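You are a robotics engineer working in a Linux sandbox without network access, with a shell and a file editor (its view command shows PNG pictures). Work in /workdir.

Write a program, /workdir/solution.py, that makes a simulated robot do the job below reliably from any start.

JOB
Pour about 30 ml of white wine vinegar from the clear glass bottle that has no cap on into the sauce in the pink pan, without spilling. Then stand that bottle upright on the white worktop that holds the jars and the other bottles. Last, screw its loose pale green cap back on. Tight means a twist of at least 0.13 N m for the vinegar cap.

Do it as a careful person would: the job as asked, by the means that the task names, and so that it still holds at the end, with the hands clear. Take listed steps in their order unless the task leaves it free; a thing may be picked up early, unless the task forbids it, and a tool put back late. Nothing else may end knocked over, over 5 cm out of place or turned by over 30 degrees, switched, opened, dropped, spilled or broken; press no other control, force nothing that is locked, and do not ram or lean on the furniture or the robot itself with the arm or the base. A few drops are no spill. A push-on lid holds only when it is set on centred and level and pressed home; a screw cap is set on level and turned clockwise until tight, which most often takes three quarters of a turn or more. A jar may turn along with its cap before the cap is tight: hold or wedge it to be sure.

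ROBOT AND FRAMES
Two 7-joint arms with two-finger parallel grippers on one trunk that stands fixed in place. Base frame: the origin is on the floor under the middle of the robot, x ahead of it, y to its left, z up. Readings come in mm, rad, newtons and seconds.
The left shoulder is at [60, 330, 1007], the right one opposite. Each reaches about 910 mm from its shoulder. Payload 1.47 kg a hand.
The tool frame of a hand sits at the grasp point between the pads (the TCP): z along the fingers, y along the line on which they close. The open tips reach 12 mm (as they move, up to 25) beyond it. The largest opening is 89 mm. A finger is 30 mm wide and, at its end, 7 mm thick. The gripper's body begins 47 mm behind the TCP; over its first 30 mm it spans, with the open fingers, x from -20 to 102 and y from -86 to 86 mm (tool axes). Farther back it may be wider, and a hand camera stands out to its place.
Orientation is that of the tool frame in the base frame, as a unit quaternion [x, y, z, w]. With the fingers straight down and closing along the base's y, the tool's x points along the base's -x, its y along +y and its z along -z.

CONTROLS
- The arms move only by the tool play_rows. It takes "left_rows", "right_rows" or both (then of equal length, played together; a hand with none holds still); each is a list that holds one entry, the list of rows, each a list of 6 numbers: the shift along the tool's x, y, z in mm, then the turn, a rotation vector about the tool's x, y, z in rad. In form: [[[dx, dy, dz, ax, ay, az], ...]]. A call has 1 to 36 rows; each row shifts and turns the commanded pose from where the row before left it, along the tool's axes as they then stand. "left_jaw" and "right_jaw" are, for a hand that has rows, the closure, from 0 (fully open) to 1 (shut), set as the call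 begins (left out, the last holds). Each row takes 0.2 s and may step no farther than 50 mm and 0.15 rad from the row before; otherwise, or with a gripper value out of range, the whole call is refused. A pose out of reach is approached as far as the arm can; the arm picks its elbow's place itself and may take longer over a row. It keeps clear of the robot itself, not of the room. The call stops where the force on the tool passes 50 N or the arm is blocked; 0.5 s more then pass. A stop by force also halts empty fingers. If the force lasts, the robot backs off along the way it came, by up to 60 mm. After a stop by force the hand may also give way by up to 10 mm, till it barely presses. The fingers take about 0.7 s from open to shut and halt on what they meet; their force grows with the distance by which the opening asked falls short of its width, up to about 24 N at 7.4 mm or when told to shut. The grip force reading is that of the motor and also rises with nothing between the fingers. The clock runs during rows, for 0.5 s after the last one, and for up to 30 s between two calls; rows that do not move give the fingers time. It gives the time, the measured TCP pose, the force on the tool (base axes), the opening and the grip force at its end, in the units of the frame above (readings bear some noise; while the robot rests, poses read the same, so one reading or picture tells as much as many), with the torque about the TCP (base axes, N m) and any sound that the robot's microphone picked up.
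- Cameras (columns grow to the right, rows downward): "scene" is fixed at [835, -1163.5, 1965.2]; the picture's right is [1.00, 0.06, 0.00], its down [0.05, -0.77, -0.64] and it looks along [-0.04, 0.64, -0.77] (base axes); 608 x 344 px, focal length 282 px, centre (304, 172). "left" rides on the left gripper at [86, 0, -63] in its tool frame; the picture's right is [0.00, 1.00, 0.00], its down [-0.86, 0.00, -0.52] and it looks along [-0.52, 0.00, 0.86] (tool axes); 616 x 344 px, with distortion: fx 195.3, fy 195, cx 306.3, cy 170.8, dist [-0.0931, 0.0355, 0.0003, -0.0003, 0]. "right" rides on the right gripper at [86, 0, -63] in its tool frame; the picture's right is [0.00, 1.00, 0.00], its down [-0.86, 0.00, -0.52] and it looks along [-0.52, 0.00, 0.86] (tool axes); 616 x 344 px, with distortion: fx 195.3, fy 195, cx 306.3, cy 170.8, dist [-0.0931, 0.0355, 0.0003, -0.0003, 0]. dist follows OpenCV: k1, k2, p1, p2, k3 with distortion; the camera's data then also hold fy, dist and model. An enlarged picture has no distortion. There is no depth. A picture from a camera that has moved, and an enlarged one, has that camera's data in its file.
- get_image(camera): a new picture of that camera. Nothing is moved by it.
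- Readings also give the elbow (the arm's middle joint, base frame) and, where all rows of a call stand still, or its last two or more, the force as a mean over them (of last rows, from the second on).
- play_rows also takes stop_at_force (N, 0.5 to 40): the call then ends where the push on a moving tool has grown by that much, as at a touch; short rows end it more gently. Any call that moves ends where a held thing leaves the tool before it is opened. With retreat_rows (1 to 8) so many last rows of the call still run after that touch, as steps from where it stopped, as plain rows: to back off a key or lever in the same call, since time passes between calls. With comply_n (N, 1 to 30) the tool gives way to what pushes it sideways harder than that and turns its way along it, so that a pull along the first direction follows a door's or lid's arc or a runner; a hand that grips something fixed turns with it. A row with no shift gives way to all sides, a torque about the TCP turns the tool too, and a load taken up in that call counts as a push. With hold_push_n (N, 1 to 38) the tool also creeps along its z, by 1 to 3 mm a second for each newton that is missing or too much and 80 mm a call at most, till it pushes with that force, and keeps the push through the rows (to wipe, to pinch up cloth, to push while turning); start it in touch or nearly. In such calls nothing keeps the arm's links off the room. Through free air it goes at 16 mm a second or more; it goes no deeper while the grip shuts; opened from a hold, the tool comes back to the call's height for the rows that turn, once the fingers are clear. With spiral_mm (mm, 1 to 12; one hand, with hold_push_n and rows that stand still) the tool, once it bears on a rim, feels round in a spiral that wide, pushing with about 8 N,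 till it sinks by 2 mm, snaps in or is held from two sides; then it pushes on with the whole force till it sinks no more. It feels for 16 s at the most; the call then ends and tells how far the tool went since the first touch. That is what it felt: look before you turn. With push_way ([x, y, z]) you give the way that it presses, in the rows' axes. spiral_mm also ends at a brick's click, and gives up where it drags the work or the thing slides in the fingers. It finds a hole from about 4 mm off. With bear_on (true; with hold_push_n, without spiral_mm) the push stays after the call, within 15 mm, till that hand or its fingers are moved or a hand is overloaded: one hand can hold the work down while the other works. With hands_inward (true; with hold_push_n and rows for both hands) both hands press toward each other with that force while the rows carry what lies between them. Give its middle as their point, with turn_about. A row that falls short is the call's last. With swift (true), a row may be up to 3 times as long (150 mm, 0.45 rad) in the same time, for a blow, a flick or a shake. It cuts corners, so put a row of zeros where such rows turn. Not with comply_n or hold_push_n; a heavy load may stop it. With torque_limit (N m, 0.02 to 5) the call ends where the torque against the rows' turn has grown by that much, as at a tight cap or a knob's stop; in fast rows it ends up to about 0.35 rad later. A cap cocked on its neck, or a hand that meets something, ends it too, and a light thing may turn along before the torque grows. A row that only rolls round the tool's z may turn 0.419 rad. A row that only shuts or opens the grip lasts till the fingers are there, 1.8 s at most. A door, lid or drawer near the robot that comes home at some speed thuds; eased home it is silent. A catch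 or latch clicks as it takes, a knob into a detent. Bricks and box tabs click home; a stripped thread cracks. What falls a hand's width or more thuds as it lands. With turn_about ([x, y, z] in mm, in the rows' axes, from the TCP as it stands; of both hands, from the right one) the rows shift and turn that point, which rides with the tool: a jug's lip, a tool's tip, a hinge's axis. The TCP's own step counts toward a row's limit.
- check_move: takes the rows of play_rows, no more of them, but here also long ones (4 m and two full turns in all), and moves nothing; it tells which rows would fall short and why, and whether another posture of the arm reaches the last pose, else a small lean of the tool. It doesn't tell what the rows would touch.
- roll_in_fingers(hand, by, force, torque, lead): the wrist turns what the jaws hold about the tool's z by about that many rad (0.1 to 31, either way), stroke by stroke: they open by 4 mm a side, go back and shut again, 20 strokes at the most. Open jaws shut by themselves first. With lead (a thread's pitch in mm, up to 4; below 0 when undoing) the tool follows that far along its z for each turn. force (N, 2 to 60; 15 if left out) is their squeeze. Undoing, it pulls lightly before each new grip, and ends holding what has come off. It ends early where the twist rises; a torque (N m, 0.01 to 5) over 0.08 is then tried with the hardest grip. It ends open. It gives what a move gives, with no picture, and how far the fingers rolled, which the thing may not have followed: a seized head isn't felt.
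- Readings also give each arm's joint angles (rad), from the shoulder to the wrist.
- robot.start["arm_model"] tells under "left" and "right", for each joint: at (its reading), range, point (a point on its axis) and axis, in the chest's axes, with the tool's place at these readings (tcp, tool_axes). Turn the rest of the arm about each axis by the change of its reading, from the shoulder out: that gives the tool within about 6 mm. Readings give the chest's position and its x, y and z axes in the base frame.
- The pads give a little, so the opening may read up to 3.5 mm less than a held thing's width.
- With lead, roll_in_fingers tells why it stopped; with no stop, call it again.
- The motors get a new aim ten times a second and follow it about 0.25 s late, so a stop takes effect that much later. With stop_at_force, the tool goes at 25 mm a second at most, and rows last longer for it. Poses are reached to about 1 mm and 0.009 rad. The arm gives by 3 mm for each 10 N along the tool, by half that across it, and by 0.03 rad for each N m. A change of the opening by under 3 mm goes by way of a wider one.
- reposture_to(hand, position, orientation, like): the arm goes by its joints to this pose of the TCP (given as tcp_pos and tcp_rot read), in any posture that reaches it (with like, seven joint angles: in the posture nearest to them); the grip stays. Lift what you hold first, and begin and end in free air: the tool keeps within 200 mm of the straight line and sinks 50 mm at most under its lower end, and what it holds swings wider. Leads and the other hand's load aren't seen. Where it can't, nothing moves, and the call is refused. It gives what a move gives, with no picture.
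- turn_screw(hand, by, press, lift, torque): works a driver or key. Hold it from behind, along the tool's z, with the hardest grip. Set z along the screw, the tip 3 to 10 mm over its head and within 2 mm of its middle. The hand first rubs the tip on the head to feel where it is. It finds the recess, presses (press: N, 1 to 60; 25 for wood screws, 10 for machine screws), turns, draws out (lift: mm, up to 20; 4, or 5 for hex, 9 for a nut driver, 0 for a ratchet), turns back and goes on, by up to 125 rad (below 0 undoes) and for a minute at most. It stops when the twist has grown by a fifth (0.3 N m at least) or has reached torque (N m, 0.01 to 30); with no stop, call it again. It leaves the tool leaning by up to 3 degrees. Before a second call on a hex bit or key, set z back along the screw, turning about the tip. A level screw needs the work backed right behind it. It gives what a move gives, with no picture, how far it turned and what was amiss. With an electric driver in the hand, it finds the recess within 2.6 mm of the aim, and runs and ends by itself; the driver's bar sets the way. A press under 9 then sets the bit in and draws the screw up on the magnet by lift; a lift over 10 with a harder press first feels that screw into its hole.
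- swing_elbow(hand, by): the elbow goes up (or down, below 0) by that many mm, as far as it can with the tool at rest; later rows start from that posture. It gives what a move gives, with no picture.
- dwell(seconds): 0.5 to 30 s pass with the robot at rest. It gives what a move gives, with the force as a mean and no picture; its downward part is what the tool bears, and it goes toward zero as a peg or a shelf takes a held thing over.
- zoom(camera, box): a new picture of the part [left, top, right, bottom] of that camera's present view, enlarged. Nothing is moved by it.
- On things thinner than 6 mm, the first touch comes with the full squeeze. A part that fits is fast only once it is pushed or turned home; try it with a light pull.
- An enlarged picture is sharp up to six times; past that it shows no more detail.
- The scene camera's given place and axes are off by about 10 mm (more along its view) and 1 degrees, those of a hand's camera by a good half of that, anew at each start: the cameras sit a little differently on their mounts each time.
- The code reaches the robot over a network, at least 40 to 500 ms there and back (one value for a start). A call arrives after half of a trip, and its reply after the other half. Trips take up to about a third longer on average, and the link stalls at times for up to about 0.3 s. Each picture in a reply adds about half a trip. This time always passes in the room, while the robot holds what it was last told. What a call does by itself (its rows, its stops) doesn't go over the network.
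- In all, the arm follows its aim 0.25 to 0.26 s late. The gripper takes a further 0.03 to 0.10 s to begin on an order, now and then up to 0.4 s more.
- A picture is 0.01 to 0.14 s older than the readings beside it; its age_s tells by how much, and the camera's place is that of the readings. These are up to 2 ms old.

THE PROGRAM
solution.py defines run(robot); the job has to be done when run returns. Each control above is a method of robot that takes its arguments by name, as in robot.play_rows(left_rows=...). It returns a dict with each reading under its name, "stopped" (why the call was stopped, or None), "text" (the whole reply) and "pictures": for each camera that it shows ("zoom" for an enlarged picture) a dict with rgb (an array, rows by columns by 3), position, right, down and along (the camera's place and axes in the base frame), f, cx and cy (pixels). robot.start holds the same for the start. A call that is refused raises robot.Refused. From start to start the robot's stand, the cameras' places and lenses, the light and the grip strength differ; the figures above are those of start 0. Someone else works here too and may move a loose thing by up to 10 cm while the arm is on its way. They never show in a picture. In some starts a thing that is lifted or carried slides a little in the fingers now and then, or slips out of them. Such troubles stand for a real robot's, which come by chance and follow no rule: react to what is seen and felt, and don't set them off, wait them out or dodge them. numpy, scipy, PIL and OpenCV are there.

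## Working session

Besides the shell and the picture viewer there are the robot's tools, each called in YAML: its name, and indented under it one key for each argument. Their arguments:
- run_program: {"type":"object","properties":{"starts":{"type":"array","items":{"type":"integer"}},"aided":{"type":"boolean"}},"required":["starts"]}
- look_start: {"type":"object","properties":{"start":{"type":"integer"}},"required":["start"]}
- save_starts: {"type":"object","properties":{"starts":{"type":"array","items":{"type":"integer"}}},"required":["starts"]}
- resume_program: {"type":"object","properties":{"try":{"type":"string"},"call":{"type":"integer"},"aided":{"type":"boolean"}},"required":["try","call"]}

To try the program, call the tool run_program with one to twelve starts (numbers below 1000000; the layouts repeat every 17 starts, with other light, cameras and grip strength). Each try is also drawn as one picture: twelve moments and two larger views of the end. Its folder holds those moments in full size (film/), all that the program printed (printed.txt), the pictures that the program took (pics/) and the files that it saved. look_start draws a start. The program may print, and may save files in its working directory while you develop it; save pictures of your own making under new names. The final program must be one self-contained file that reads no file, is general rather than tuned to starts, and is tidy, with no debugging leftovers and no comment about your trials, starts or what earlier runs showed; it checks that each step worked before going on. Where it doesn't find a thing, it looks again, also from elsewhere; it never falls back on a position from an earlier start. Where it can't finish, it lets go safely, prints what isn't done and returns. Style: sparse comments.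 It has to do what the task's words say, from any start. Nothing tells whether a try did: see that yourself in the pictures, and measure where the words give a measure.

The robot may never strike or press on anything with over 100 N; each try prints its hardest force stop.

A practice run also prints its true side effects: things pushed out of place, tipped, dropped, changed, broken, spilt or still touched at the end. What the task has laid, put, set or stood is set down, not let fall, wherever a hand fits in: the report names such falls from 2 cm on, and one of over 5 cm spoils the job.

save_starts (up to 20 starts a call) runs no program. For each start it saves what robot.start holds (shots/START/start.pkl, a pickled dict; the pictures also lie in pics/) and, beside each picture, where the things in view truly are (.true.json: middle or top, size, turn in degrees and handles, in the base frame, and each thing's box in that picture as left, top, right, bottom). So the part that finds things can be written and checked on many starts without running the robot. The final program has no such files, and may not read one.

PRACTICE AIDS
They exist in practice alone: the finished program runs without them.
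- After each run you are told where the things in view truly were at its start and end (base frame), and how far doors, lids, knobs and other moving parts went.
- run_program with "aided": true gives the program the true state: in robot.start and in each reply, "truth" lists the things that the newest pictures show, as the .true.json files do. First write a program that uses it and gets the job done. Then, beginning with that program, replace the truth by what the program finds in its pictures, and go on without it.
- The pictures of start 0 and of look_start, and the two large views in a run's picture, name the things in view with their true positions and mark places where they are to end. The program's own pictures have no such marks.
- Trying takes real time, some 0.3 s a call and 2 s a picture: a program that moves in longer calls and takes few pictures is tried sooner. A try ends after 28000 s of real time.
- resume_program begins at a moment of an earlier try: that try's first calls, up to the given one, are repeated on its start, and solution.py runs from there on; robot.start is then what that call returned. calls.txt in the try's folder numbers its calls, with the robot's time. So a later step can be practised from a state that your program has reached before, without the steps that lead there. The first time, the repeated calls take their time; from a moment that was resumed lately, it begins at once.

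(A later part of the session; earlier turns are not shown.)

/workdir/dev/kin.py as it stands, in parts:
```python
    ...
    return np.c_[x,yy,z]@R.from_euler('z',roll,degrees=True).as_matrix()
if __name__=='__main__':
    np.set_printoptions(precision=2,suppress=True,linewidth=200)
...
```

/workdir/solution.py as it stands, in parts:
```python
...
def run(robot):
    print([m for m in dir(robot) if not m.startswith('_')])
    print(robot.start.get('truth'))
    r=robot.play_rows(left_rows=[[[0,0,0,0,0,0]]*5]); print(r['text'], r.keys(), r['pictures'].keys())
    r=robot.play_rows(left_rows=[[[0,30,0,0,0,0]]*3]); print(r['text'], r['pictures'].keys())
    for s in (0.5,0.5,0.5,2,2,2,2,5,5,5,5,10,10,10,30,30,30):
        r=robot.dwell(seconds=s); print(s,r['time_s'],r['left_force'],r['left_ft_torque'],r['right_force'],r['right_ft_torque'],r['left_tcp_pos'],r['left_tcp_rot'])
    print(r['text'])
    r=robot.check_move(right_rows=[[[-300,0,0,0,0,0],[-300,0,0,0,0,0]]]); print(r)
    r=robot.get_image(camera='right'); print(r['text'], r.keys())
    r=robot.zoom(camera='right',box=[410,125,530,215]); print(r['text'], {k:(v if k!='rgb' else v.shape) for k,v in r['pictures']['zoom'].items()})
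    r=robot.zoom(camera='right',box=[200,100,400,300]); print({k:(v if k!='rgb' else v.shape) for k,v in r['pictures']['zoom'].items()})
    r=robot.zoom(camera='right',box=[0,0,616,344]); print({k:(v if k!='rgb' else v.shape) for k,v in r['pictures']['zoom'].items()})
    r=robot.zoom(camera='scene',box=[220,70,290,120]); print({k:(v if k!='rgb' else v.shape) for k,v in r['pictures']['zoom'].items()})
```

View /workdir/pics/z.png

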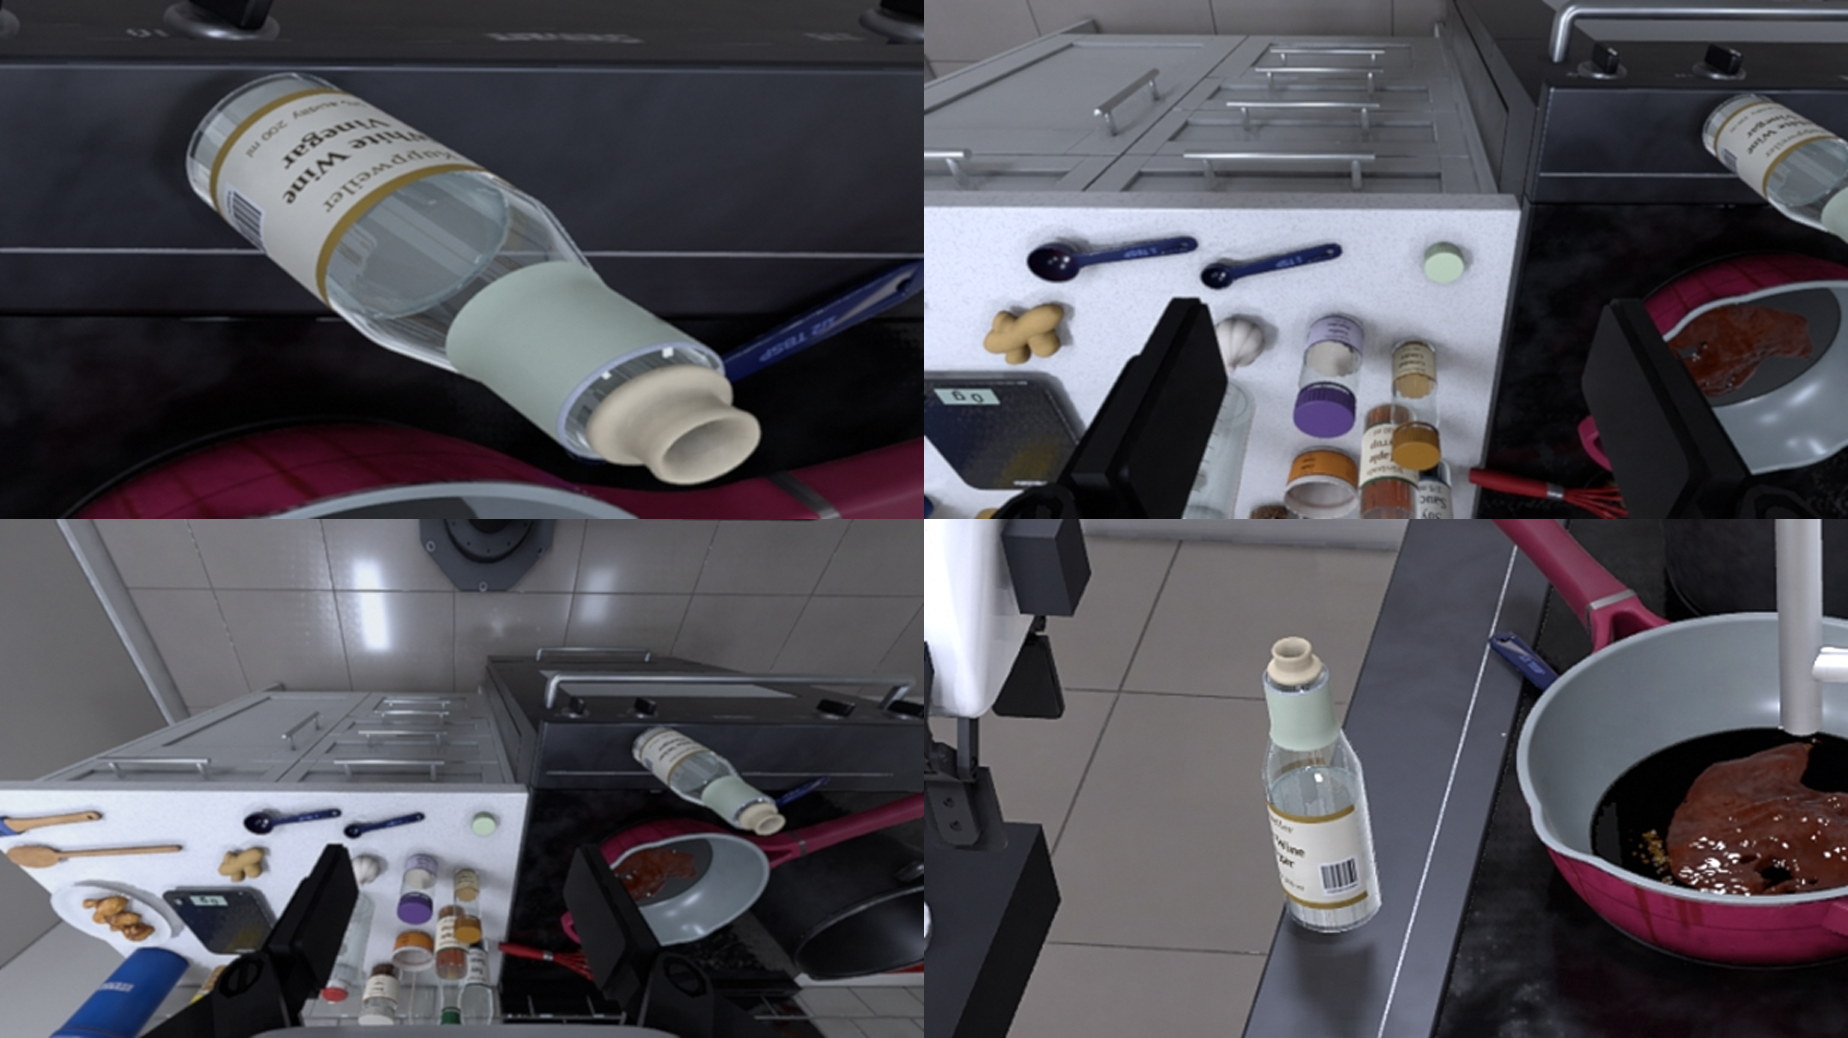

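```bash
cd /workdir; cat > dev/tri.py <<'EOF'
import pickle,numpy as np
off={0:[0,0,0],1:[-50,0,0],2:[0,-50,0],3:[0,0,0],6:[0,0,0],4:[-50,0,0],11:[0,-50,0],5:[0,-50,0]}
def tri(obs):
    A=np.zeros((3,3));b=np.zeros(3)
    for i,u,v in obs:
        p=pickle.load(open(f'/workdir/shots/{i}/start.pkl','rb'))['pictures']['scene']
        d=p['along']+p['right']*(u-p['cx'])/p['f']+p['down']*(v-p['cy'])/p['f']; d/=np.linalg.norm(d)
        M=np.eye(3)-np.outer(d,d);A+=M;b+=M@(p['position']-off[i])
    return np.linalg.solve(A,b).round()
print('cabinet corner',tri([(3,358,69.3),(1,385.3,78.7),(2,313.3,92.7),(6,400,115.3),(0,309,106)]))
print('handle bottom',tri([(3,321,65),(1,362,70),(2,291,80),(6,373,110)]))
EOF
python3 dev/tri.py
cat > dev/lib.py <<'EOF'
import pickle, time
import numpy as np, cv2
from scipy.spatial.transform import Rotation as R
np.set_printoptions(precision=2,suppress=True,linewidth=200)
def side(yaw,pitch=0,roll=0):
    y,p=np.radians([yaw,pitch])
    z=np.array([np.cos(y)*np.cos(p),np.sin(y)*np.cos(p),-np.sin(p)]); yy=np.array([np.sin(y),-np.cos(y),0]); x=np.cross(yy,z)
    return np.c_[x,yy,z]@R.from_euler('z',roll,degrees=True).as_matrix()
def down(yaw,tilt=0):
    return side(yaw,90-tilt,180)
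class Bot:
    def __init__(s,robot):
        s.r=robot; s.last=robot.start; s.log=[]
    def call(s,name,**kw):
        r=getattr(s.r,name)(**kw)
        if 'time_s' in r and 'left_tcp_pos' in r: s.last=r
        if r.get('stopped'): print('STOPPED',name,r['stopped'])
        return r
    def pose(s,h):
        return np.array(s.last[h+'_tcp_pos']),R.from_quat(s.last[h+'_tcp_rot']).as_matrix()
    def rows(s,h,poses):
        p,M=s.pose(h); out=[]
        for q,N in poses:
            out.append(list(M.T@(q-p))+list(R.from_matrix(M.T@N).as_rotvec())); p,M=q,N
        return [[float(x) for x in r] for r in out]
    def go(s,h,q=None,N=None,v=30,w=0.1,pivot=(0,0,0),jaw=None,ease=True,**kw):
        p,M=s.pose(h); q=p if q is None else np.array(q,float); N=M if N is None else N
        pv=np.array(pivot,float); a=p+M@pv; rv=R.from_matrix(N@M.T).as_rotvec()
        b=q+N@pv
        k=1.5 if ease else 1
        n=int(np.clip(np.ceil(k*max(np.linalg.norm(q-p)/v,np.linalg.norm(rv)/w)),1,36))
        t=np.arange(1,n+1)/n
        if ease: t=t*t*(3-2*t)
        P=[]
        for u in t:
            K=R.from_rotvec(rv*u).as_matrix()@M; P.append((a+(b-a)*u-K@pv,K))
        if jaw is not None: kw[h+'_jaw']=jaw
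        r=s.call('play_rows',**{h+'_rows':[s.rows(h,P)]},**kw)
        p2,M2=s.pose(h)
        print('go',h,q,'err',p2-q,np.degrees(R.from_matrix(M2@N.T).as_rotvec()),np.array(r[h+'_joint angles']),r[h+'_force'],r[h+'_finger_gap'])
        return r
    def jaw(s,h,c):
        r=s.call('play_rows',**{h+'_rows':[[[0]*6]],h+'_jaw':c}); print('jaw',h,r[h+'_finger_gap'],r[h+'_finger_force'],r[h+'_force']); return r
    def repost(s,h,p,M,like=None):
        kw={} if like is None else dict(like=like)
        r=s.call('reposture_to',hand=h,position=[float(x) for x in p],orientation=[float(x) for x in R.from_matrix(M).as_quat()],**kw)
        print('repost',h,r[h+'_tcp_pos'],r[h+'_joint angles'],r['time_s']); return r
    def weigh(s,h,n=1,sec=30):
        return np.mean([s.call('dwell',seconds=sec)[h+'_mean force'] for i in range(n)],axis=0)
    def shot(s,cam,tag,box=None):
        r=s.r.get_image(camera=cam) if box is None else s.r.zoom(camera=cam,box=[float(b) for b in box])
        pic=dict(list(r['pictures'].values())[0]); pic['reading']={k:v for k,v in s.last.items() if k not in('pictures','text')}; pic['truth']=r.get('truth'); pic['cam']=cam
        pickle.dump(pic,open(f'{tag}.pkl','wb')); return pic
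    def look(s,cam,tag,point,half):
        if cam=='scene': c=s.r.start['pictures']['scene']; d=np.array(point)-c['position']; x=np.array([c['right']@d,c['down']@d])/(c['along']@d); u=x*c['f']+[c['cx'],c['cy']]; k=half*c['f']/(c['along']@d)
        else:
            p,M=s.pose(cam); d=M.T@(np.array(point)-p)-[86,0,-63.5]; z=d@[-.517,0,.856]; x=np.array([d[1],d@[-.856,0,-.517]])/z; r2=x@x
            u=x*(1-.0931*r2+.0355*r2*r2)*195.2+[306.3,170.8]; k=half*195.2/z
        return s.shot(cam,tag,[max(u[0]-k*1.78,0),max(u[1]-k,0),min(u[0]+k*1.78,608),min(u[1]+k,344)])
    def truth(s,name):
        for t in s.last['truth']:
            if t['name']==name: return t
EOF
cat > dev/e1.py <<'EOF'
def run(robot):
    b=Bot(robot)
    B=np.array(b.truth('vinegar bottle')['centre']); pan=np.array(b.truth('saute pan')['centre'])+[69,-79,0]
    b.go('left',[380,430,1200],down(-30,25))
    b.shot('left','l0')
    M=side(45); g=np.array([B[0],B[1],988.])
    b.repost('right',g-M[:,2]*130+[0,0,90],M,like=[1.1,0.3,0,2.6,0.3,-1.3,0])
    b.shot('right','r0')
    b.go('right',g-M[:,2]*110,M)
    b.shot('right','r1',[0,0,616,344])
    print('empty',b.weigh('right',2))
    b.go('right',g,M,v=20)
    b.shot('right','r2',[0,0,616,344])
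    b.jaw('right',1)
    b.shot('right','r3',[0,0,616,344])
    b.go('right',g+[0,0,110],M,v=20)
    b.shot('right','r4',[0,0,616,344])
    print('full',b.weigh('right',2)); print(b.truth('vinegar bottle'))
    M=side(60); lip=np.array([93.,9,0])
    tgt=np.array([pan[0]-20,pan[1]+5,1080])
    def at(a):
        N=side(60,0,a); return tgt+[0,0,max(0,(85-a))*1.1]-N@lip,N
    b.go('right',*at(0),v=20)
    print('full',b.weigh('right',2))
    b.go('right',*at(55),v=20,w=.08,pivot=lip)
    for a in (60,70,74,78,80,82,84,86):
        b.go('right',*at(a),v=20,w=.02,pivot=lip)
        b.look('left',f'p{a}',tgt-[0,0,50],130)
        print(a,b.weigh('right',2),b.last['text'][-200:] if a==86 else '')
        b.shot('right',f'q{a}',[0,0,616,344])
    b.go('right',*at(0),v=20,w=.1,pivot=lip)
    print('after',b.weigh('right',2)); print(b.truth('vinegar bottle'))
    b.shot('right','r5',[0,0,616,344])
EOF
cat dev/lib.py dev/e1.py > solution.py
```

```text
cabinet corner [ 817. -489. 1454.]
handle bottom [ 782. -433. 1457.]
```

run_program:
  starts: [0]
  aided: true

```text
start 0: the program ran to its end; ended at 785 s after 64 calls; force stops 0; side effects: vinegar is still touched; picture: runs/004_start0/film.png
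truly, at the start (base frame, mm): vinegar bottle middle [442.0, 172.0, 998.0], turned -59.0 degrees; saute pan middle [617.0, 317.0, 950.0], turned -139.0 degrees; second worktop top [838.0, -433.0, 910.0], turned -90.0 degrees; vinegar cap middle [580.0, -50.0, 918.0], turned -90.0 degrees; garlic powder lid middle [680.0, -155.0, 1002.0], turned -102.0 degrees; teaspoon measure middle [584.0, -209.0, 913.0], turned -78.0 degrees; ground ginger lid middle [710.0, -75.0, 1016.0], turned -82.0 degrees; garlic powder jar middle [680.0, -155.0, 958.0], turned -102.0 degrees; front right burner knob middle [421.0, 90.0, 838.0], turned to 0.0 degrees (shut 0.0, open 160.0); ground ginger jar middle [710.0, -75.0, 965.0], turned -82.0 degrees; garlic bulb middle [680.0, -255.0, 936.0], turned -90.0 degrees; tablespoon measure middle [570.0, -348.0, 914.0], turned -85.0 degrees
truly, at the end (base frame, mm): vinegar bottle middle [658.0, 247.0, 1079.0], turned -45.0 degrees; saute pan middle [617.0, 317.0, 950.0], turned -139.0 degrees; second worktop top [838.0, -433.0, 910.0], turned -90.0 degrees; chilli paste middle [685.0, 246.0, 925.0]; measuring spoon middle [531.0, 389.0, 918.0], turned -55.0 degrees; spoon rest middle [949.0, 241.0, 928.0], turned -51.0 degrees; ground ginger lid middle [710.0, -75.0, 1016.0], turned -82.0 degrees; cast iron pot middle [701.0, 556.0, 973.0], turned 10.0 degrees; rear right burner knob middle [421.0, 195.0, 838.0], turned to 0.0 degrees (shut 0.0, open 160.0); silicone whisk middle [937.0, 137.0, 944.0], turned 87.0 degrees; vinegar cap middle [580.0, -50.0, 918.0], turned -90.0 degrees; ground ginger jar middle [710.0, -75.0, 965.0], turned -82.0 degrees; oven knob middle [421.0, 490.0, 838.0], turned to 0.0 degrees (shut 0.0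, open 240.0); front right burner knob middle [421.0, 90.0, 838.0], turned to 0.0 degrees (shut 0.0, open 160.0); maple syrup cap middle [825.0, -100.0, 1088.0], turned -80.0 degrees; maple syrup bottle middle [825.0, -100.0, 1001.0], turned -80.0 degrees
truly, parts that move: front right burner knob turns from 0 (shut) to 160 (open) degrees: 0 at the start, 0 to 0 on the way, 0 at the end; oven knob turns from 0 (shut) to 240 (open) degrees: 0 at the start, 0 to 0 on the way, 0 at the end; rear left burner knob turns from 0 (shut) to 160 (open) degrees: 0 at the start, 0 to 0 on the way, 0 at the end; rear right burner knob turns from 0 (shut) to 160 (open) degrees: 0 at the start, 0 to 0 on the way, 0 at the end; oven light button slides from 0 (shut) to 2 (open) mm: -0 at the start, -0 to -0 on the way, -0 at the end
o right [ 442.  172. 1098.] err [ 1.5 -1.9 -0.2] [-0.18  0.01 -0.1 ] [ 2.08  1.26 -1.69  2.27 -0.24 -0.99  1.44] [-0.7, 0.3, -2.6] 50.6
full [-0.01 -0.04 -2.99]
{'name': 'vinegar bottle', 'centre': [445.0, 171.0, 1107.0], 'size': [53.0, 53.0, 166.0], 'yaw': -59.0, 'tilt': 0, 'foot_top_z': [1024.0, 1190.0]}
go right [ 658.21  247.5  1080.5 ] err [-2.81  2.1  -0.4 ] [-0.08  0.14  0.09] [ 0.95  1.34 -1.33  0.83 -0.32 -0.9   1.55] [0.0, 1.2, -2.9] 50.6
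full [ 0.    0.04 -2.95]
go right [ 595.55  283.67 1067.03] err [ 2.55 -0.37  0.17] [-0.12  0.02  0.14] [ 1.16  1.17 -1.04  1.18 -0.36 -0.9   2.16] [-0.3, 0.3, -3.0] 50.6
go right [ 592.35  285.52 1068.79] err [-0.35 -0.12 -0.79] [ 0.16 -0.38 -0.41] [ 1.19  1.15 -1.    1.23 -0.34 -0.9   2.19] [0.7, -0.2, -3.6] 50.6
60 [ 0.01  0.   -3.01] 
go right [ 587.65  288.23 1073.15] err [-1.15 -0.53  0.25] [-0.14 -0.02  0.51] [ 1.16  1.09 -0.92  1.23 -0.4  -0.88  2.31] [-0.1, -0.4, -2.9] 50.6
70 [ 0.02 -0.01 -2.98] 
go right [ 586.43  288.94 1075.12] err [ 0.17  0.66 -0.02] [-0.02  0.17 -0.15] [ 1.16  1.08 -0.89  1.24 -0.4  -0.86  2.35] [0.0, 0.0, -2.8] 50.6
74 [-0.01  0.01 -2.95] 
go right [ 585.6   289.42 1077.17] err [ 0.5  -0.92 -0.57] [ 0.4   0.38 -0.21] [ 1.16  1.07 -0.9   1.25 -0.39 -0.87  2.43] [0.2, -0.3, -3.7] 50.6
78 [-0.03 -0.03 -3.  ] 
go right [ 585.33  289.57 1078.21] err [-0.03  1.03  1.29] [-0.4  -0.23 -0.07] [ 1.16  1.06 -0.88  1.24 -0.41 -0.85  2.45] [1.3, 0.0, -2.6] 50.6
80 [ 0.02 -0.02 -3.03] 
go right [ 585.16  289.67 1079.27] err [-0.86 -0.47 -0.47] [ 0.07  0.09 -0.06] [ 1.16  1.05 -0.86  1.26 -0.41 -0.86  2.47] [-0.3, -0.3, -2.9] 50.6
82 [ 0.05  0.01 -3.  ] 
go right [ 585.09  289.72 1080.33] err [0.01 1.08 1.27] [ 0.13 -0.16  0.23] [ 1.14  1.05 -0.84  1.24 -0.42 -0.85  2.5 ] [1.0, -0.4, -2.2] 50.6
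84 [ 0.    0.03 -2.99] 
go right [ 585.11  289.7  1082.49] err [ 1.39 -0.3  -0.49] [-0.17  0.1   0.21] [ 1.13  1.04 -0.82  1.24 -0.44 -0.85  2.53] [-1.1, -1.2, -3.6] 50.6
86 [-0.01  0.01 -2.94] les: [1.129, 1.04, -0.824, 1.236, -0.438, -0.846, 2.531]
right_elbow: [208.7, -103.2, 1124.7]
chest position: [0.2, -0.0, 1007.1]
chest axes: [[1.0, 0.0, -0.0001], [0.0, 1.0, 0.0], [0.0001, 0.0, 1.0]]
go right [ 658.21  247.5  1080.5 ] err [-0.71 -0.1  -1.3 ] [-0.19  0.17 -0.38] [ 0.95  1.35 -1.35  0.84 -0.3  -0.9   1.55] [0.1, -1.2, -2.4] 50.6
after [ 0.03  0.01 -3.06]
{'name': 'vinegar bottle', 'centre': [658.0, 247.0, 1079.0], 'size': [53.0, 53.0, 166.0], 'yaw': -45.0, 'tilt': 3, 'foot_top_z': [994.0, 1164.0]}
```

```bash
cd /workdir; head -14 runs/004_start0/printed.txt; cat > dev/mont.py <<'EOF'
import sys,pickle,cv2,numpy as np
def mont(files,cols=3,w=616,out='/workdir/pics/m.png'):
    ims=[]
    for f in files:
        im=cv2.imread(f) if f.endswith('png') else cv2.cvtColor(pickle.load(open(f,'rb'))['rgb'],cv2.COLOR_RGB2BGR)
        im=cv2.resize(im,(w,int(w*346/616)),interpolation=cv2.INTER_AREA if w<im.shape[1] else cv2.INTER_CUBIC)
        cv2.putText(im,'/'.join(f.split('/')[-2:])[-26:],(4,14),0,.45,(0,255,255),1); ims.append(im)
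    while len(ims)%cols: ims.append(np.zeros_like(ims[0]))
    cv2.imwrite(out,np.vstack([np.hstack(ims[i:i+cols]) for i in range(0,len(ims),cols)]))
if __name__=='__main__':
    mont(sys.argv[3:],int(sys.argv[1]),int(sys.argv[2]))
EOF
cd runs/004_start0; ls; python3 ../../dev/mont.py 3 616 l0.pkl r1.pkl r3.pkl r4.pkl p74.pkl p86.pkl q86.pkl r5.pkl film/07*
```

```text
go left [ 380.  430. 1200.] err [-0.3  0.6 -0.5] [0.13 0.11 0.12] [ 1.45 -1.39 -0.52  1.95 -0.88  1.96 -3.  ] [-1.3, -0.3, 0.4] 88.7
repost right [350.2, 80.3, 1078.2] [2.398, 1.428, -1.84, 2.738, -0.291, -1.143, 1.539] 10.4
go right [364.22  94.22 988.  ] err [ 1.48 -0.62 -1.2 ] [0.   0.   0.08] [ 2.32  1.56 -1.48  2.7   0.09 -1.17  1.52] [0.4, 0.6, -0.4] 88.6
empty [0.02 0.01 0.01]
go right [442. 172. 988.] err [-1.8  1.4  0.6] [ 0.41  0.08 -0.03] [ 2.05  1.51 -1.47  2.3   0.1  -1.04  1.44] [0.3, -0.2, -0.5] 88.6
jaw right 50.6 24.7 [0.9, 1.5, -0.2]
go right [ 442.  172. 1098.] err [ 1.5 -1.9 -0.2] [-0.18  0.01 -0.1 ] [ 2.08  1.26 -1.69  2.27 -0.24 -0.99  1.44] [-0.7, 0.3, -2.6] 50.6
full [-0.01 -0.04 -2.99]
{'name': 'vinegar bottle', 'centre': [445.0, 171.0, 1107.0], 'size': [53.0, 53.0, 166.0], 'yaw': -59.0, 'tilt': 0, 'foot_top_z': [1024.0, 1190.0]}
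go right [ 658.21  247.5  1080.5 ] err [-2.81  2.1  -0.4 ] [-0.08  0.14  0.09] [ 0.95  1.34 -1.33  0.83 -0.32 -0.9   1.55] [0.0, 1.2, -2.9] 50.6
full [ 0.    0.04 -2.95]
go right [ 595.55  283.67 1067.03] err [ 2.55 -0.37  0.17] [-0.12  0.02  0.14] [ 1.16  1.17 -1.04  1.18 -0.36 -0.9   2.16] [-0.3, 0.3, -3.0] 50.6
go right [ 592.35  285.52 1068.79] err [-0.35 -0.12 -0.79] [ 0.16 -0.38 -0.41] [ 1.19  1.15 -1.    1.23 -0.34 -0.9   2.19] [0.7, -0.2, -3.6] 50.6
60 [ 0.01  0.   -3.01] 
calls.txt
film
film.png
l0.pkl
p60.pkl
p70.pkl
p74.pkl
p78.pkl
p80.pkl
p82.pkl
p84.pkl
p86.pkl
pics
printed.txt
q60.pkl
q70.pkl
q74.pkl
q78.pkl
q80.pkl
q82.pkl
q84.pkl
q86.pkl
r0.pkl
r1.pkl
r2.pkl
r3.pkl
r4.pkl
r5.pkl
solution.py
```

View /workdir/pics/m.png

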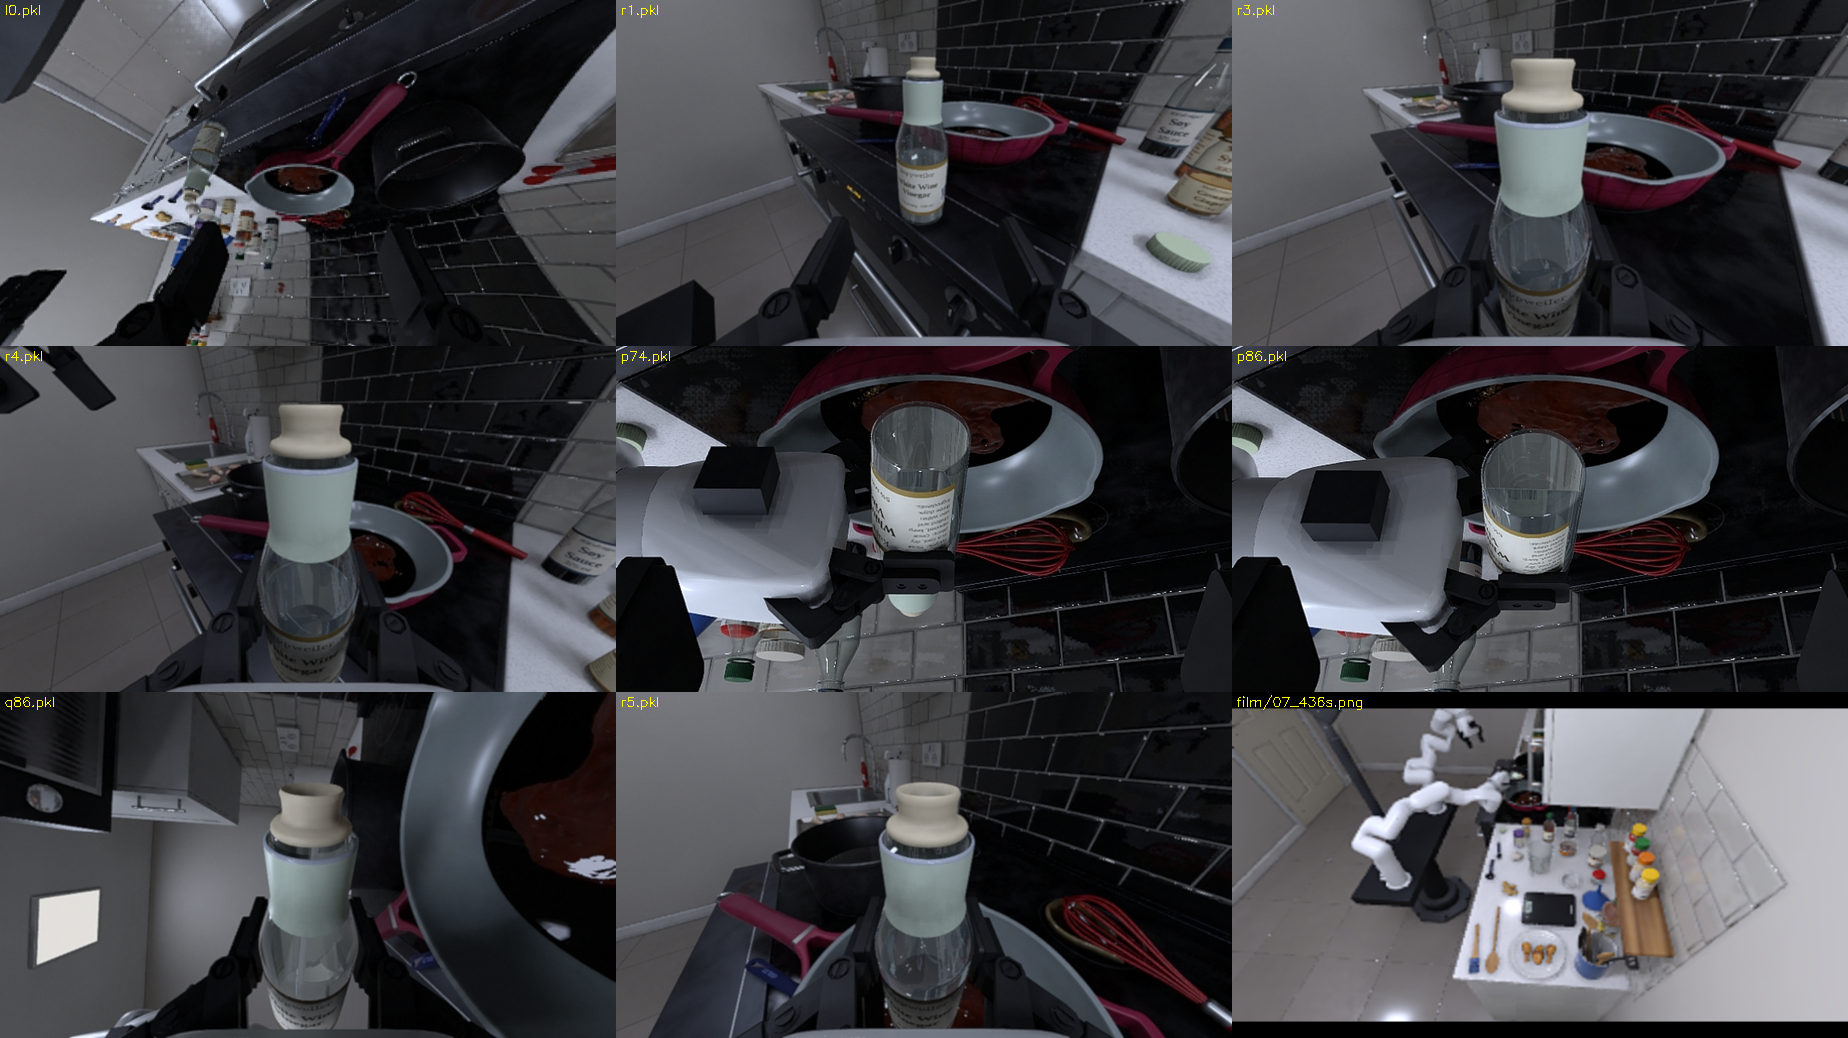

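```bash
cd /workdir/runs/004_start0; ls -l --time-style=full-iso . | head -8; ls -l --time-style=full-iso ../../solution.py; python3 -c "
import pickle,numpy as np
from scipy.spatial.transform import Rotation as R
np.set_printoptions(precision=2,suppress=True)
for n in 'r2 r3 r4 q60 q70 q74 q78 q80 q82 q84 q86 r5'.split():
    p=pickle.load(open(n+'.pkl','rb')); r=p['reading']; M=R.from_quat(r['right_tcp_rot']).as_matrix()
    t=[t for t in p['truth'] if t['name']=='vinegar bottle'][0]
    print(n,r['time_s'],M.T@(np.array(t['centre'])-r['right_tcp_pos']),t['tilt'],np.degrees(np.arccos(M[2,0])).round(1),M.T@(p['position']-r['right_tcp_pos']),{k:v for k,v in t.items() if k not in ('name','centre','size','tilt','box')},r['right_elbow'])
print([t for t in p['truth']])
" | cut -c1-1500
```

```text
total 15648
-rw-r--r-- 1 agent agent    1121 1970-01-01 00:00:00.000000000 +0000 calls.txt
drwxr-xr-x 2 agent agent    4096 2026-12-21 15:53:16.061616025 +0000 film
-rw-r--r-- 1 agent agent 1121280 1970-01-01 00:00:00.000000000 +0000 film.png
-rw-r--r-- 1 agent agent  642121 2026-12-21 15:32:44.637008186 +0000 l0.pkl
-rw-r--r-- 1 agent agent  645756 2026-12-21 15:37:46.205003841 +0000 p60.pkl
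-rw-r--r-- 1 agent agent  645756 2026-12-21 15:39:35.612000750 +0000 p70.pkl
-rw-r--r-- 1 agent agent  645756 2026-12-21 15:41:22.550981269 +0000 p74.pkl
-rw-r--r-- 1 agent agent 5016 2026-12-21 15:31:57.738857777 +0000 ../../solution.py
r2 75.9 [9.41 2.21 0.32] 0 0.4 [ 86.66   0.43 -62.94] {'yaw': -59.0, 'foot_top_z': [915.0, 1081.0]} [-29.0, -48.0, 1018.0]
r3 77.8 [ 9.19 -0.12  1.11] 0 0.4 [ 86.64   0.44 -62.83] {'yaw': -59.0, 'foot_top_z': [915.0, 1081.0]} [-29.0, -48.0, 1018.0]
r4 80.4 [9.2  0.44 1.68] 1 0.2 [ 86.45   0.15 -62.57] {'yaw': -59.0, 'foot_top_z': [1024.0, 1191.0]} [-29.6, -58.7, 1100.6]
q60 274.9 [-0.69 -0.41 -0.82] 60 59.8 [ 86.63  -0.26 -63.04] {'yaw': -58.0, 'foot_top_z': [999.0, 1137.0]} [204.3, -90.2, 1102.5]
q70 339.9 [-0.62 -0.01  0.02] 70 69.9 [ 86.6   -0.47 -62.95] {'yaw': -68.0, 'foot_top_z': [1014.0, 1131.0]} [204.8, -94.6, 1111.6]
q74 403.2 [-0.56 -0.16  0.01] 74 74.1 [ 86.79  -0.58 -62.66] {'yaw': -75.0, 'foot_top_z': [1021.0, 1129.0]} [205.9, -96.1, 1117.0]
q78 466.6 [-1.14 -0.44 -0.12] 78 78.4 [ 86.72  -0.25 -62.88] {'yaw': -84.0, 'foot_top_z': [1029.0, 1125.0]} [207.2, -92.1, 1118.5]
q80 529.3 [-0.23 -0.04 -0.6 ] 80 79.6 [ 86.61  -0.32 -63.09] {'yaw': -88.0, 'foot_top_z': [1032.0, 1126.0]} [209.6, -97.9, 1118.3]
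q82 592.2 [-0.45  0.44 -0.34] 82 82.1 [ 86.55  -0.45 -63.18] {'yaw': -95.0, 'foot_top_z': [1035.0, 1122.0]} [208.4, -95.3, 1122.4]
q84 655.0 [-1.19 -0.03 -0.34] 84 84.0 [ 86.63  -0.18 -63.12] {'yaw': -100.0, 'foot_top_z': [1040.0, 1121.0]} [207.6, -98.2, 1119.7]
q86 717.7 [-0.11  0.19 -0.63] 86 86.0 [ 86.45  -0.38 -63.14] {'yaw': -108.0, 'foot_top_z': [1044.0, 1120.0]} [208.7, -103.2, 1124.7]
r5 784.3 [-0.6   0.41 -0.1 ] 3 0.3 [ 86.63   0.47 -63.  ] {'yaw': -45.0, 'foot_top_z': [994.0, 1164.0]} [268.5, -124.0, 1061.0]
[{'name': 'vinegar bottle', 'centre': [658.0, 247.0, 1079.0], 'size': [53.0, 53.0, 166.0], 'yaw': -45.0, 'tilt': 3, 'foot_top_z': [994.0, 1164.0]}, {'name': 'saute pan', 'centre': [617.0, 317.0, 950.0], 'size': [291.0, 542.0, 71.0], 'yaw': -139.0, 'tilt': 0, 'foot_top_z': [915.0, 986.0]}, {'name': 'second worktop', 'top': [838.0, -433.0, 910.0], 'size': [892.0, 596.0], 'yaw': -90.0}, {'name': 'chilli paste', 'centre': [685.0, 246.0, 925.0], 'corners': [[769.0, 262.0, 924.0], [687.0, 335.0, 924.0], [606.0, 235.0, 924.0], [683.0, 169.0, 924.0]], 'top_z': 933.0}, {'name': 'measuring spoon', 'centre': [531.0, 389.0, 918.0], 'size': [137.0, 34.0, 17.0], 'yaw': -55.0, 'tilt': 6, 'foot_top_z': [902.0, 935.0]}, {'name': 'spoon rest', 'centre': [949.0, 241.0, 928.0], 'size': [94.0, 114.0, 27.0], 'yaw': -51.0, 'tilt': 0, 'foot_top_z': [915.0, 942.0]}, {'name': 'ground ginger lid', 'centre': [710.0, -75.0, 1016.0], 'size': [43.0, 43.0, 15.0], 'yaw': -82.0, 'tilt': 0, 'foot_top_z': [1008.0, 1023.0]}, {'name': 'cast iron pot', 'centre': [701.0, 556.0, 973.0], 'size': [320.0, 250.0, 117.0], 'yaw': 10.0, 'tilt': 0, 'foot_top_z': [915.0, 1032.0]}, {'name': 'rear right burner knob', 'centre': [421.0, 195.0, 838.0], 'handles': [[413.0, 195.0, 838.0]], 'moves': 'turns', 'axis':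 [1.0, 0.0, 0.0], 'pivot': [437.0, 195.0, 838.0], 'now': 0.0, 'shut_open': [0.0, 160.0]}, {'name': 'silicone whisk', 'centre': [937.0, 137.0, 944.0], 'size': [277.0, 64.0, 67.0], 'yaw': 87.0, 'tilt': 13, 'foot_top_z': [88
```

```bash
cd /workdir/runs/004_start0; python3 -c "
import pickle,cv2,numpy as np
L=lambda n:cv2.cvtColor(pickle.load(open(n+'.pkl','rb'))['rgb'],cv2.COLOR_RGB2BGR)
g=lambda im:(255*(im/255.)**.6).astype('uint8')
a=np.hstack([cv2.resize(g(L(n))[40:300,230:380],None,fx=2,fy=2,interpolation=cv2.INTER_CUBIC) for n in ['p60','p70','p78','p82','p84','p86']])
b=np.hstack([cv2.resize(g(L(n))[50:346,235:385],None,fx=2,fy=2,interpolation=cv2.INTER_CUBIC) for n in ['r4','q60','q74','q82','q86','r5']])
cv2.imwrite('/workdir/pics/m.png',np.vstack([a,b]))"
```

```text
(no output)
```

View /workdir/pics/m.png

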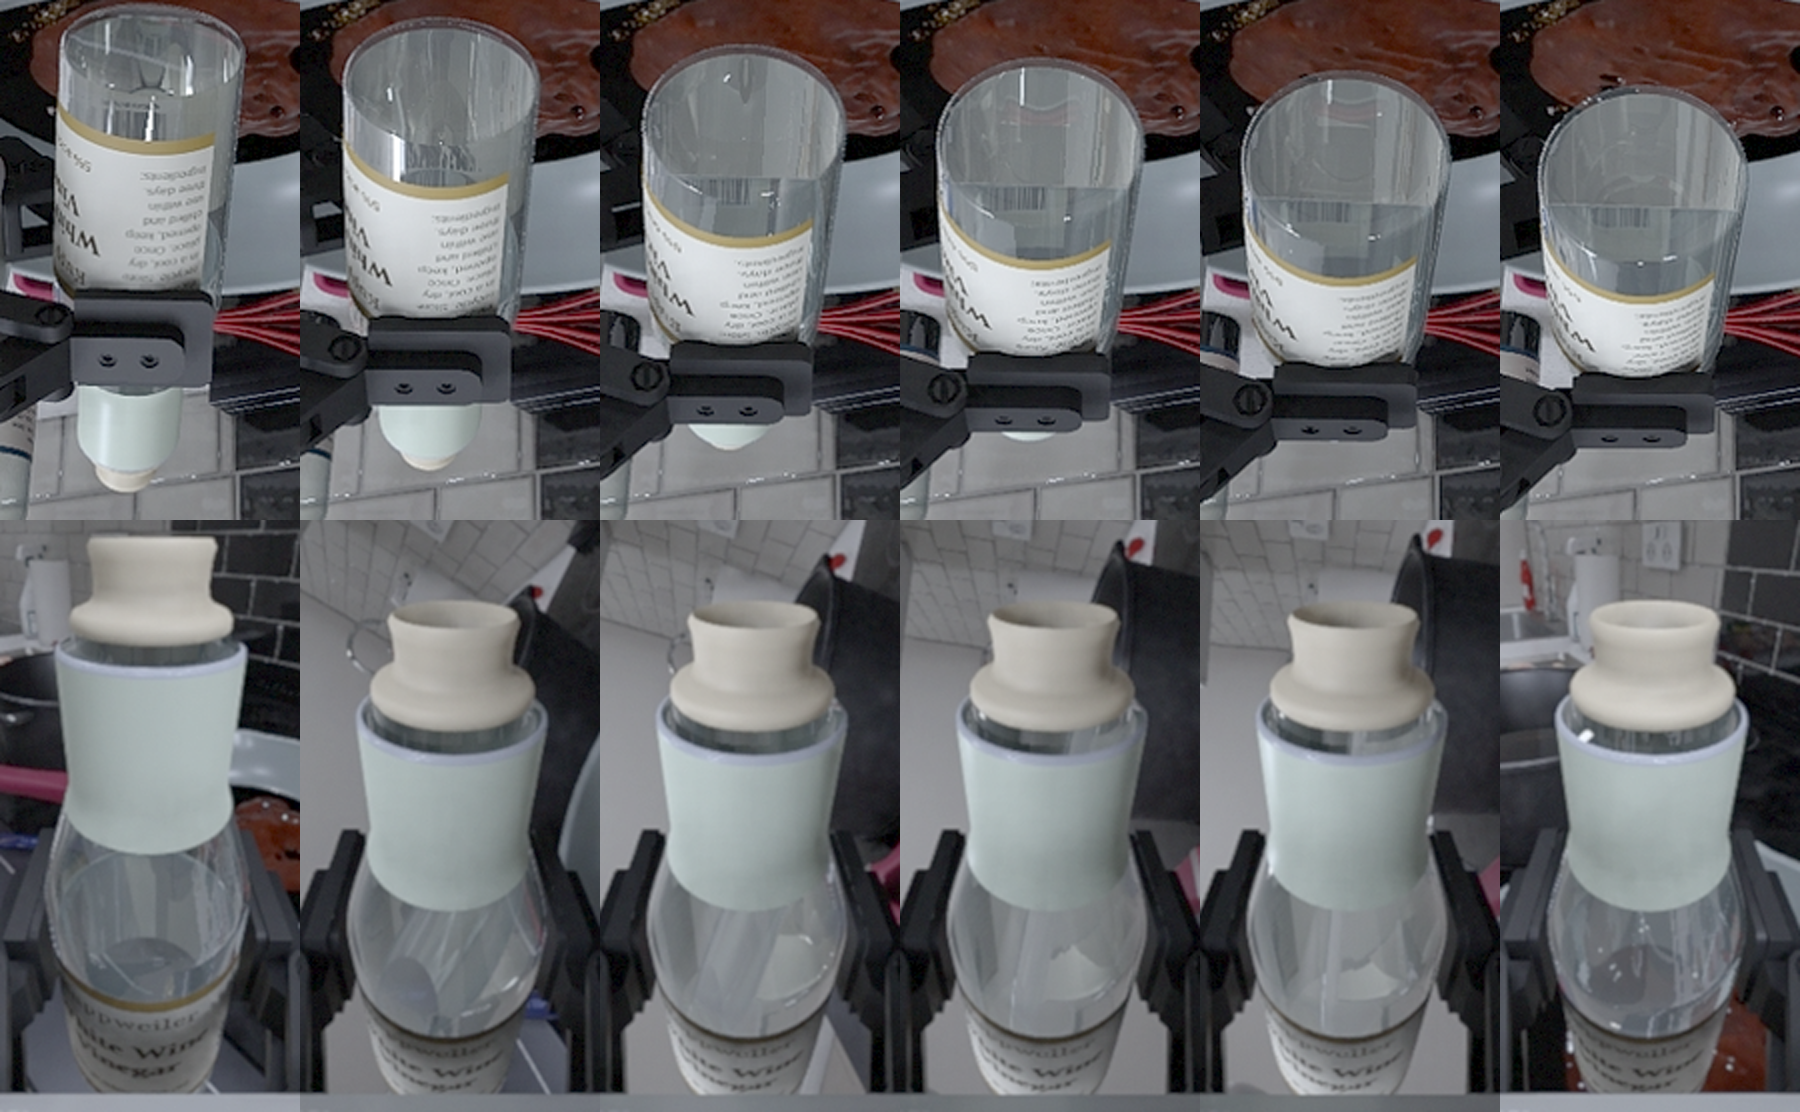

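```bash
cd /workdir; cat >> dev/tri.py <<'EOF'
print('scale',tri([(3,368.7,274),(1,393.3,252),(2,328.7,238.7),(6,391,256),(0,313,220)]))
print('jug top',tri([(3,299,189),(1,326,176),(2,292,168),(6,326,184),(0,304,156)]))
print('ginger',tri([(3,288,276),(1,324,260),(2,271,227),(6,326,266),(0,274,198)]))
EOF
python3 dev/tri.py
python3 - <<'EOF'
import re
s=open('/workdir/dev/lib.py').read()
s=s.replace("s.r=robot; s.last=robot.start; s.log=[]","s.r=robot; s.last=robot.start; s.cmd={}")
s=s.replace("""        if r.get('stopped'): print('STOPPED',name,r['stopped'])""","""        if r.get('stopped'): print('STOPPED',name,r['stopped']); s.cmd={}
        extra=[l for l in r['text'].split('\\n') if not l.startswith(('left_','right_','time_s','chest','left joints','right joints'))]
        if extra: print('TEXT',extra)""")
s=s.replace("""        p,M=s.pose(h); out=[]
        for q,N in poses:
            out.append(list(M.T@(q-p))+list(R.from_matrix(M.T@N).as_rotvec())); p,M=q,N
""","""        p,M=s.cmd.get(h) or s.pose(h); out=[]
        for q,N in poses:
            out.append(list(M.T@(q-p))+list(R.from_matrix(M.T@N).as_rotvec())); p,M=q,N
        s.cmd[h]=(p,M)
""")
s=s.replace("p,M=s.pose(h); q=p if q is None","p,M=s.cmd.get(h) or s.pose(h); q=p if q is None")
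s=s.replace("r[h+'_force'],r[h+'_finger_gap'])\n        return r","r[h+'_force'],r[h+'_finger_gap'],'wrist',s.links(h)[4].round(),r[h+'_elbow'],r['time_s'])\n        return r")
s=s.replace("        print('repost'","        s.cmd[h]=(np.array(p,float),M)\n        print('repost'")
s+='''    def links(s,h):
        m=s.r.start['arm_model'][h]; Rm=np.eye(3); t=np.zeros(3); out=[]
        for P,A,a,q in zip(np.array(m['point']),np.array(m['axis']),m['at'],s.last[h+'_joint angles']):
            out.append(Rm@P+t); r=R.from_rotvec(A*(q-a)).as_matrix(); t=t+Rm@(P-r@P); Rm=Rm@r
        return np.array(out)+s.last['chest position']
'''
open('/workdir/dev/lib.py','w').write(s)
EOF
```

```text
cabinet corner [ 817. -489. 1454.]
handle bottom [ 782. -433. 1457.]
scale [ 850. -557.  916.]
jug top [ 795. -304. 1048.]
ginger [ 671. -457.  915.]
```

```bash
cd /workdir; cat > dev/e2.py <<'EOF'
def run(robot):
    b=Bot(robot)
    B=np.array(b.truth('vinegar bottle')['centre']); pan=np.array(b.truth('saute pan')['centre'])+[69,-76,0]; C=np.array(b.truth('vinegar cap')['centre'])
    off=B-[442,172,998]
    b.go('left',[330,400,1280],down(-20,0))
    M=side(45); g=np.array([B[0],B[1],985.])
    b.repost('right',g-M[:,2]*110+[0,0,90],M,like=[1.1,0.3,0,2.6,0.3,-1.3,0])
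    b.go('right',g-M[:,2]*90,M)
    b.go('right',g,M,v=25)
    b.jaw('right',1)
    b.go('right',g+[0,0,120],M,v=30)
    S=np.array([850,-555,1000.])+off; MS=side(-16)
    def scale(tag):
        b.go('right',np.array([520,100,1120])+off,side(45),v=45)
        b.go('right',np.array([600,-450,1120])+off,side(-10),v=45)
        b.go('right',S+[0,0,12],MS,v=40)
        b.go('right',S-[0,0,25],MS,v=4,ease=False,stop_at_force=4)
        b.jaw('right',0.25)
        b.call('dwell',seconds=1)
        b.look('scene','s'+tag,S-[40,0,30],110)
        print(b.truth('vinegar bottle'))
        z=b.truth('vinegar bottle')['foot_top_z'][0]+70
        b.go('right',[S[0],S[1],z],MS)
        b.jaw('right',1)
        b.go('right',S+[0,0,60],MS,v=40)
        b.go('right',np.array([600,-450,1120])+off,side(-10),v=45)
        b.go('right',np.array([520,100,1120])+off,side(45),v=45)
    tgt=np.array([pan[0]-20,pan[1]+5,1068]); lip=np.array([96.,9,0])
    def at(a):
        N=side(60,0,a); return tgt+[0,0,max(0,(85-a))*1.1]-N@lip,N
    scale('0')
    for A in (86,87.5,89,91):
        b.go('right',*at(0),v=30)
        b.go('right',*at(78),v=30,w=.12,pivot=lip)
        b.go('right',*at(A),v=20,w=.025,pivot=lip)
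        for k in range(3):
            p=b.shot('right',f'q{A}_{k}',[250,10,550,180]); print(A,k,b.last['time_s'],np.degrees(np.arcsin(-p['right'][2])),p['right'],p['down'],p['along'],b.truth('vinegar bottle'))
            b.call('dwell',seconds=(1,3,.5)[k])
        b.go('right',*at(0),v=30,w=.12,pivot=lip)
        scale(str(A))
    # cap
    b.go('right',np.array([400,-300,1120])+off,side(10),v=45)
    ML=down(-35)
    b.go('left',[C[0],C[1],1150],ML,v=45)
    b.go('left',[C[0],C[1],990],ML,v=40,jaw=.3)
    b.shot('left','c0',[0,0,616,344])
    b.go('left',[C[0],C[1],938],ML,v=15)
    b.jaw('left',1)
    b.shot('left','c1',[150,100,460,275])
    b.look('scene','c2',C+[0,0,30],70)
    b.go('left',[C[0]-60,C[1]+150,1230],ML,v=30)
    print(b.truth('vinegar cap'))
    P=np.array([590,-60,0])+off; M=side(25)
    b.go('right',P+[0,0,1060],M,v=40)
    b.go('right',P+[0,0,995],M,v=30)
    b.go('right',P+[0,0,950],M,v=4,ease=False,stop_at_force=4)
    b.jaw('right',.25)
    b.go('right',P+[0,0,986],M,v=30)
    b.jaw('right',1)
    b.shot('right','k0',[0,0,616,344])
    T=np.array(b.truth('vinegar bottle')['centre']); print(b.truth('vinegar bottle'))
    b.go('left',[T[0],T[1],1140],ML,v=30)
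    b.go('left',[T[0],T[1],1112],ML,v=10)
    b.shot('left','k1',[150,100,460,275]); b.shot('right','k2',[150,0,460,175]); print(b.truth('vinegar cap'))
    b.go('left',[T[0],T[1],1080],ML,v=2,ease=False,stop_at_force=4)
    b.shot('left','k3',[150,100,460,275]); b.shot('right','k4',[150,0,460,175]); print(b.truth('vinegar cap'))
    r=b.call('roll_in_fingers',hand='left',by=9,force=15,torque=0.2,lead=3); print(r['text'])
    b.shot('left','k5',[150,100,460,275]); b.shot('right','k6',[150,0,460,175]); print(b.truth('vinegar cap'),b.truth('vinegar bottle'))
    b.cmd={}
    b.go('left',b.pose('left')[0]+[0,0,80],v=30)
    b.jaw('right',0)
    b.go('right',b.pose('right')[0]-M[:,2]*90,v=30)
    b.shot('right','k7',[150,0,460,175])
EOF
cat dev/lib.py dev/e2.py > solution.py
```

```text
(no output)
```

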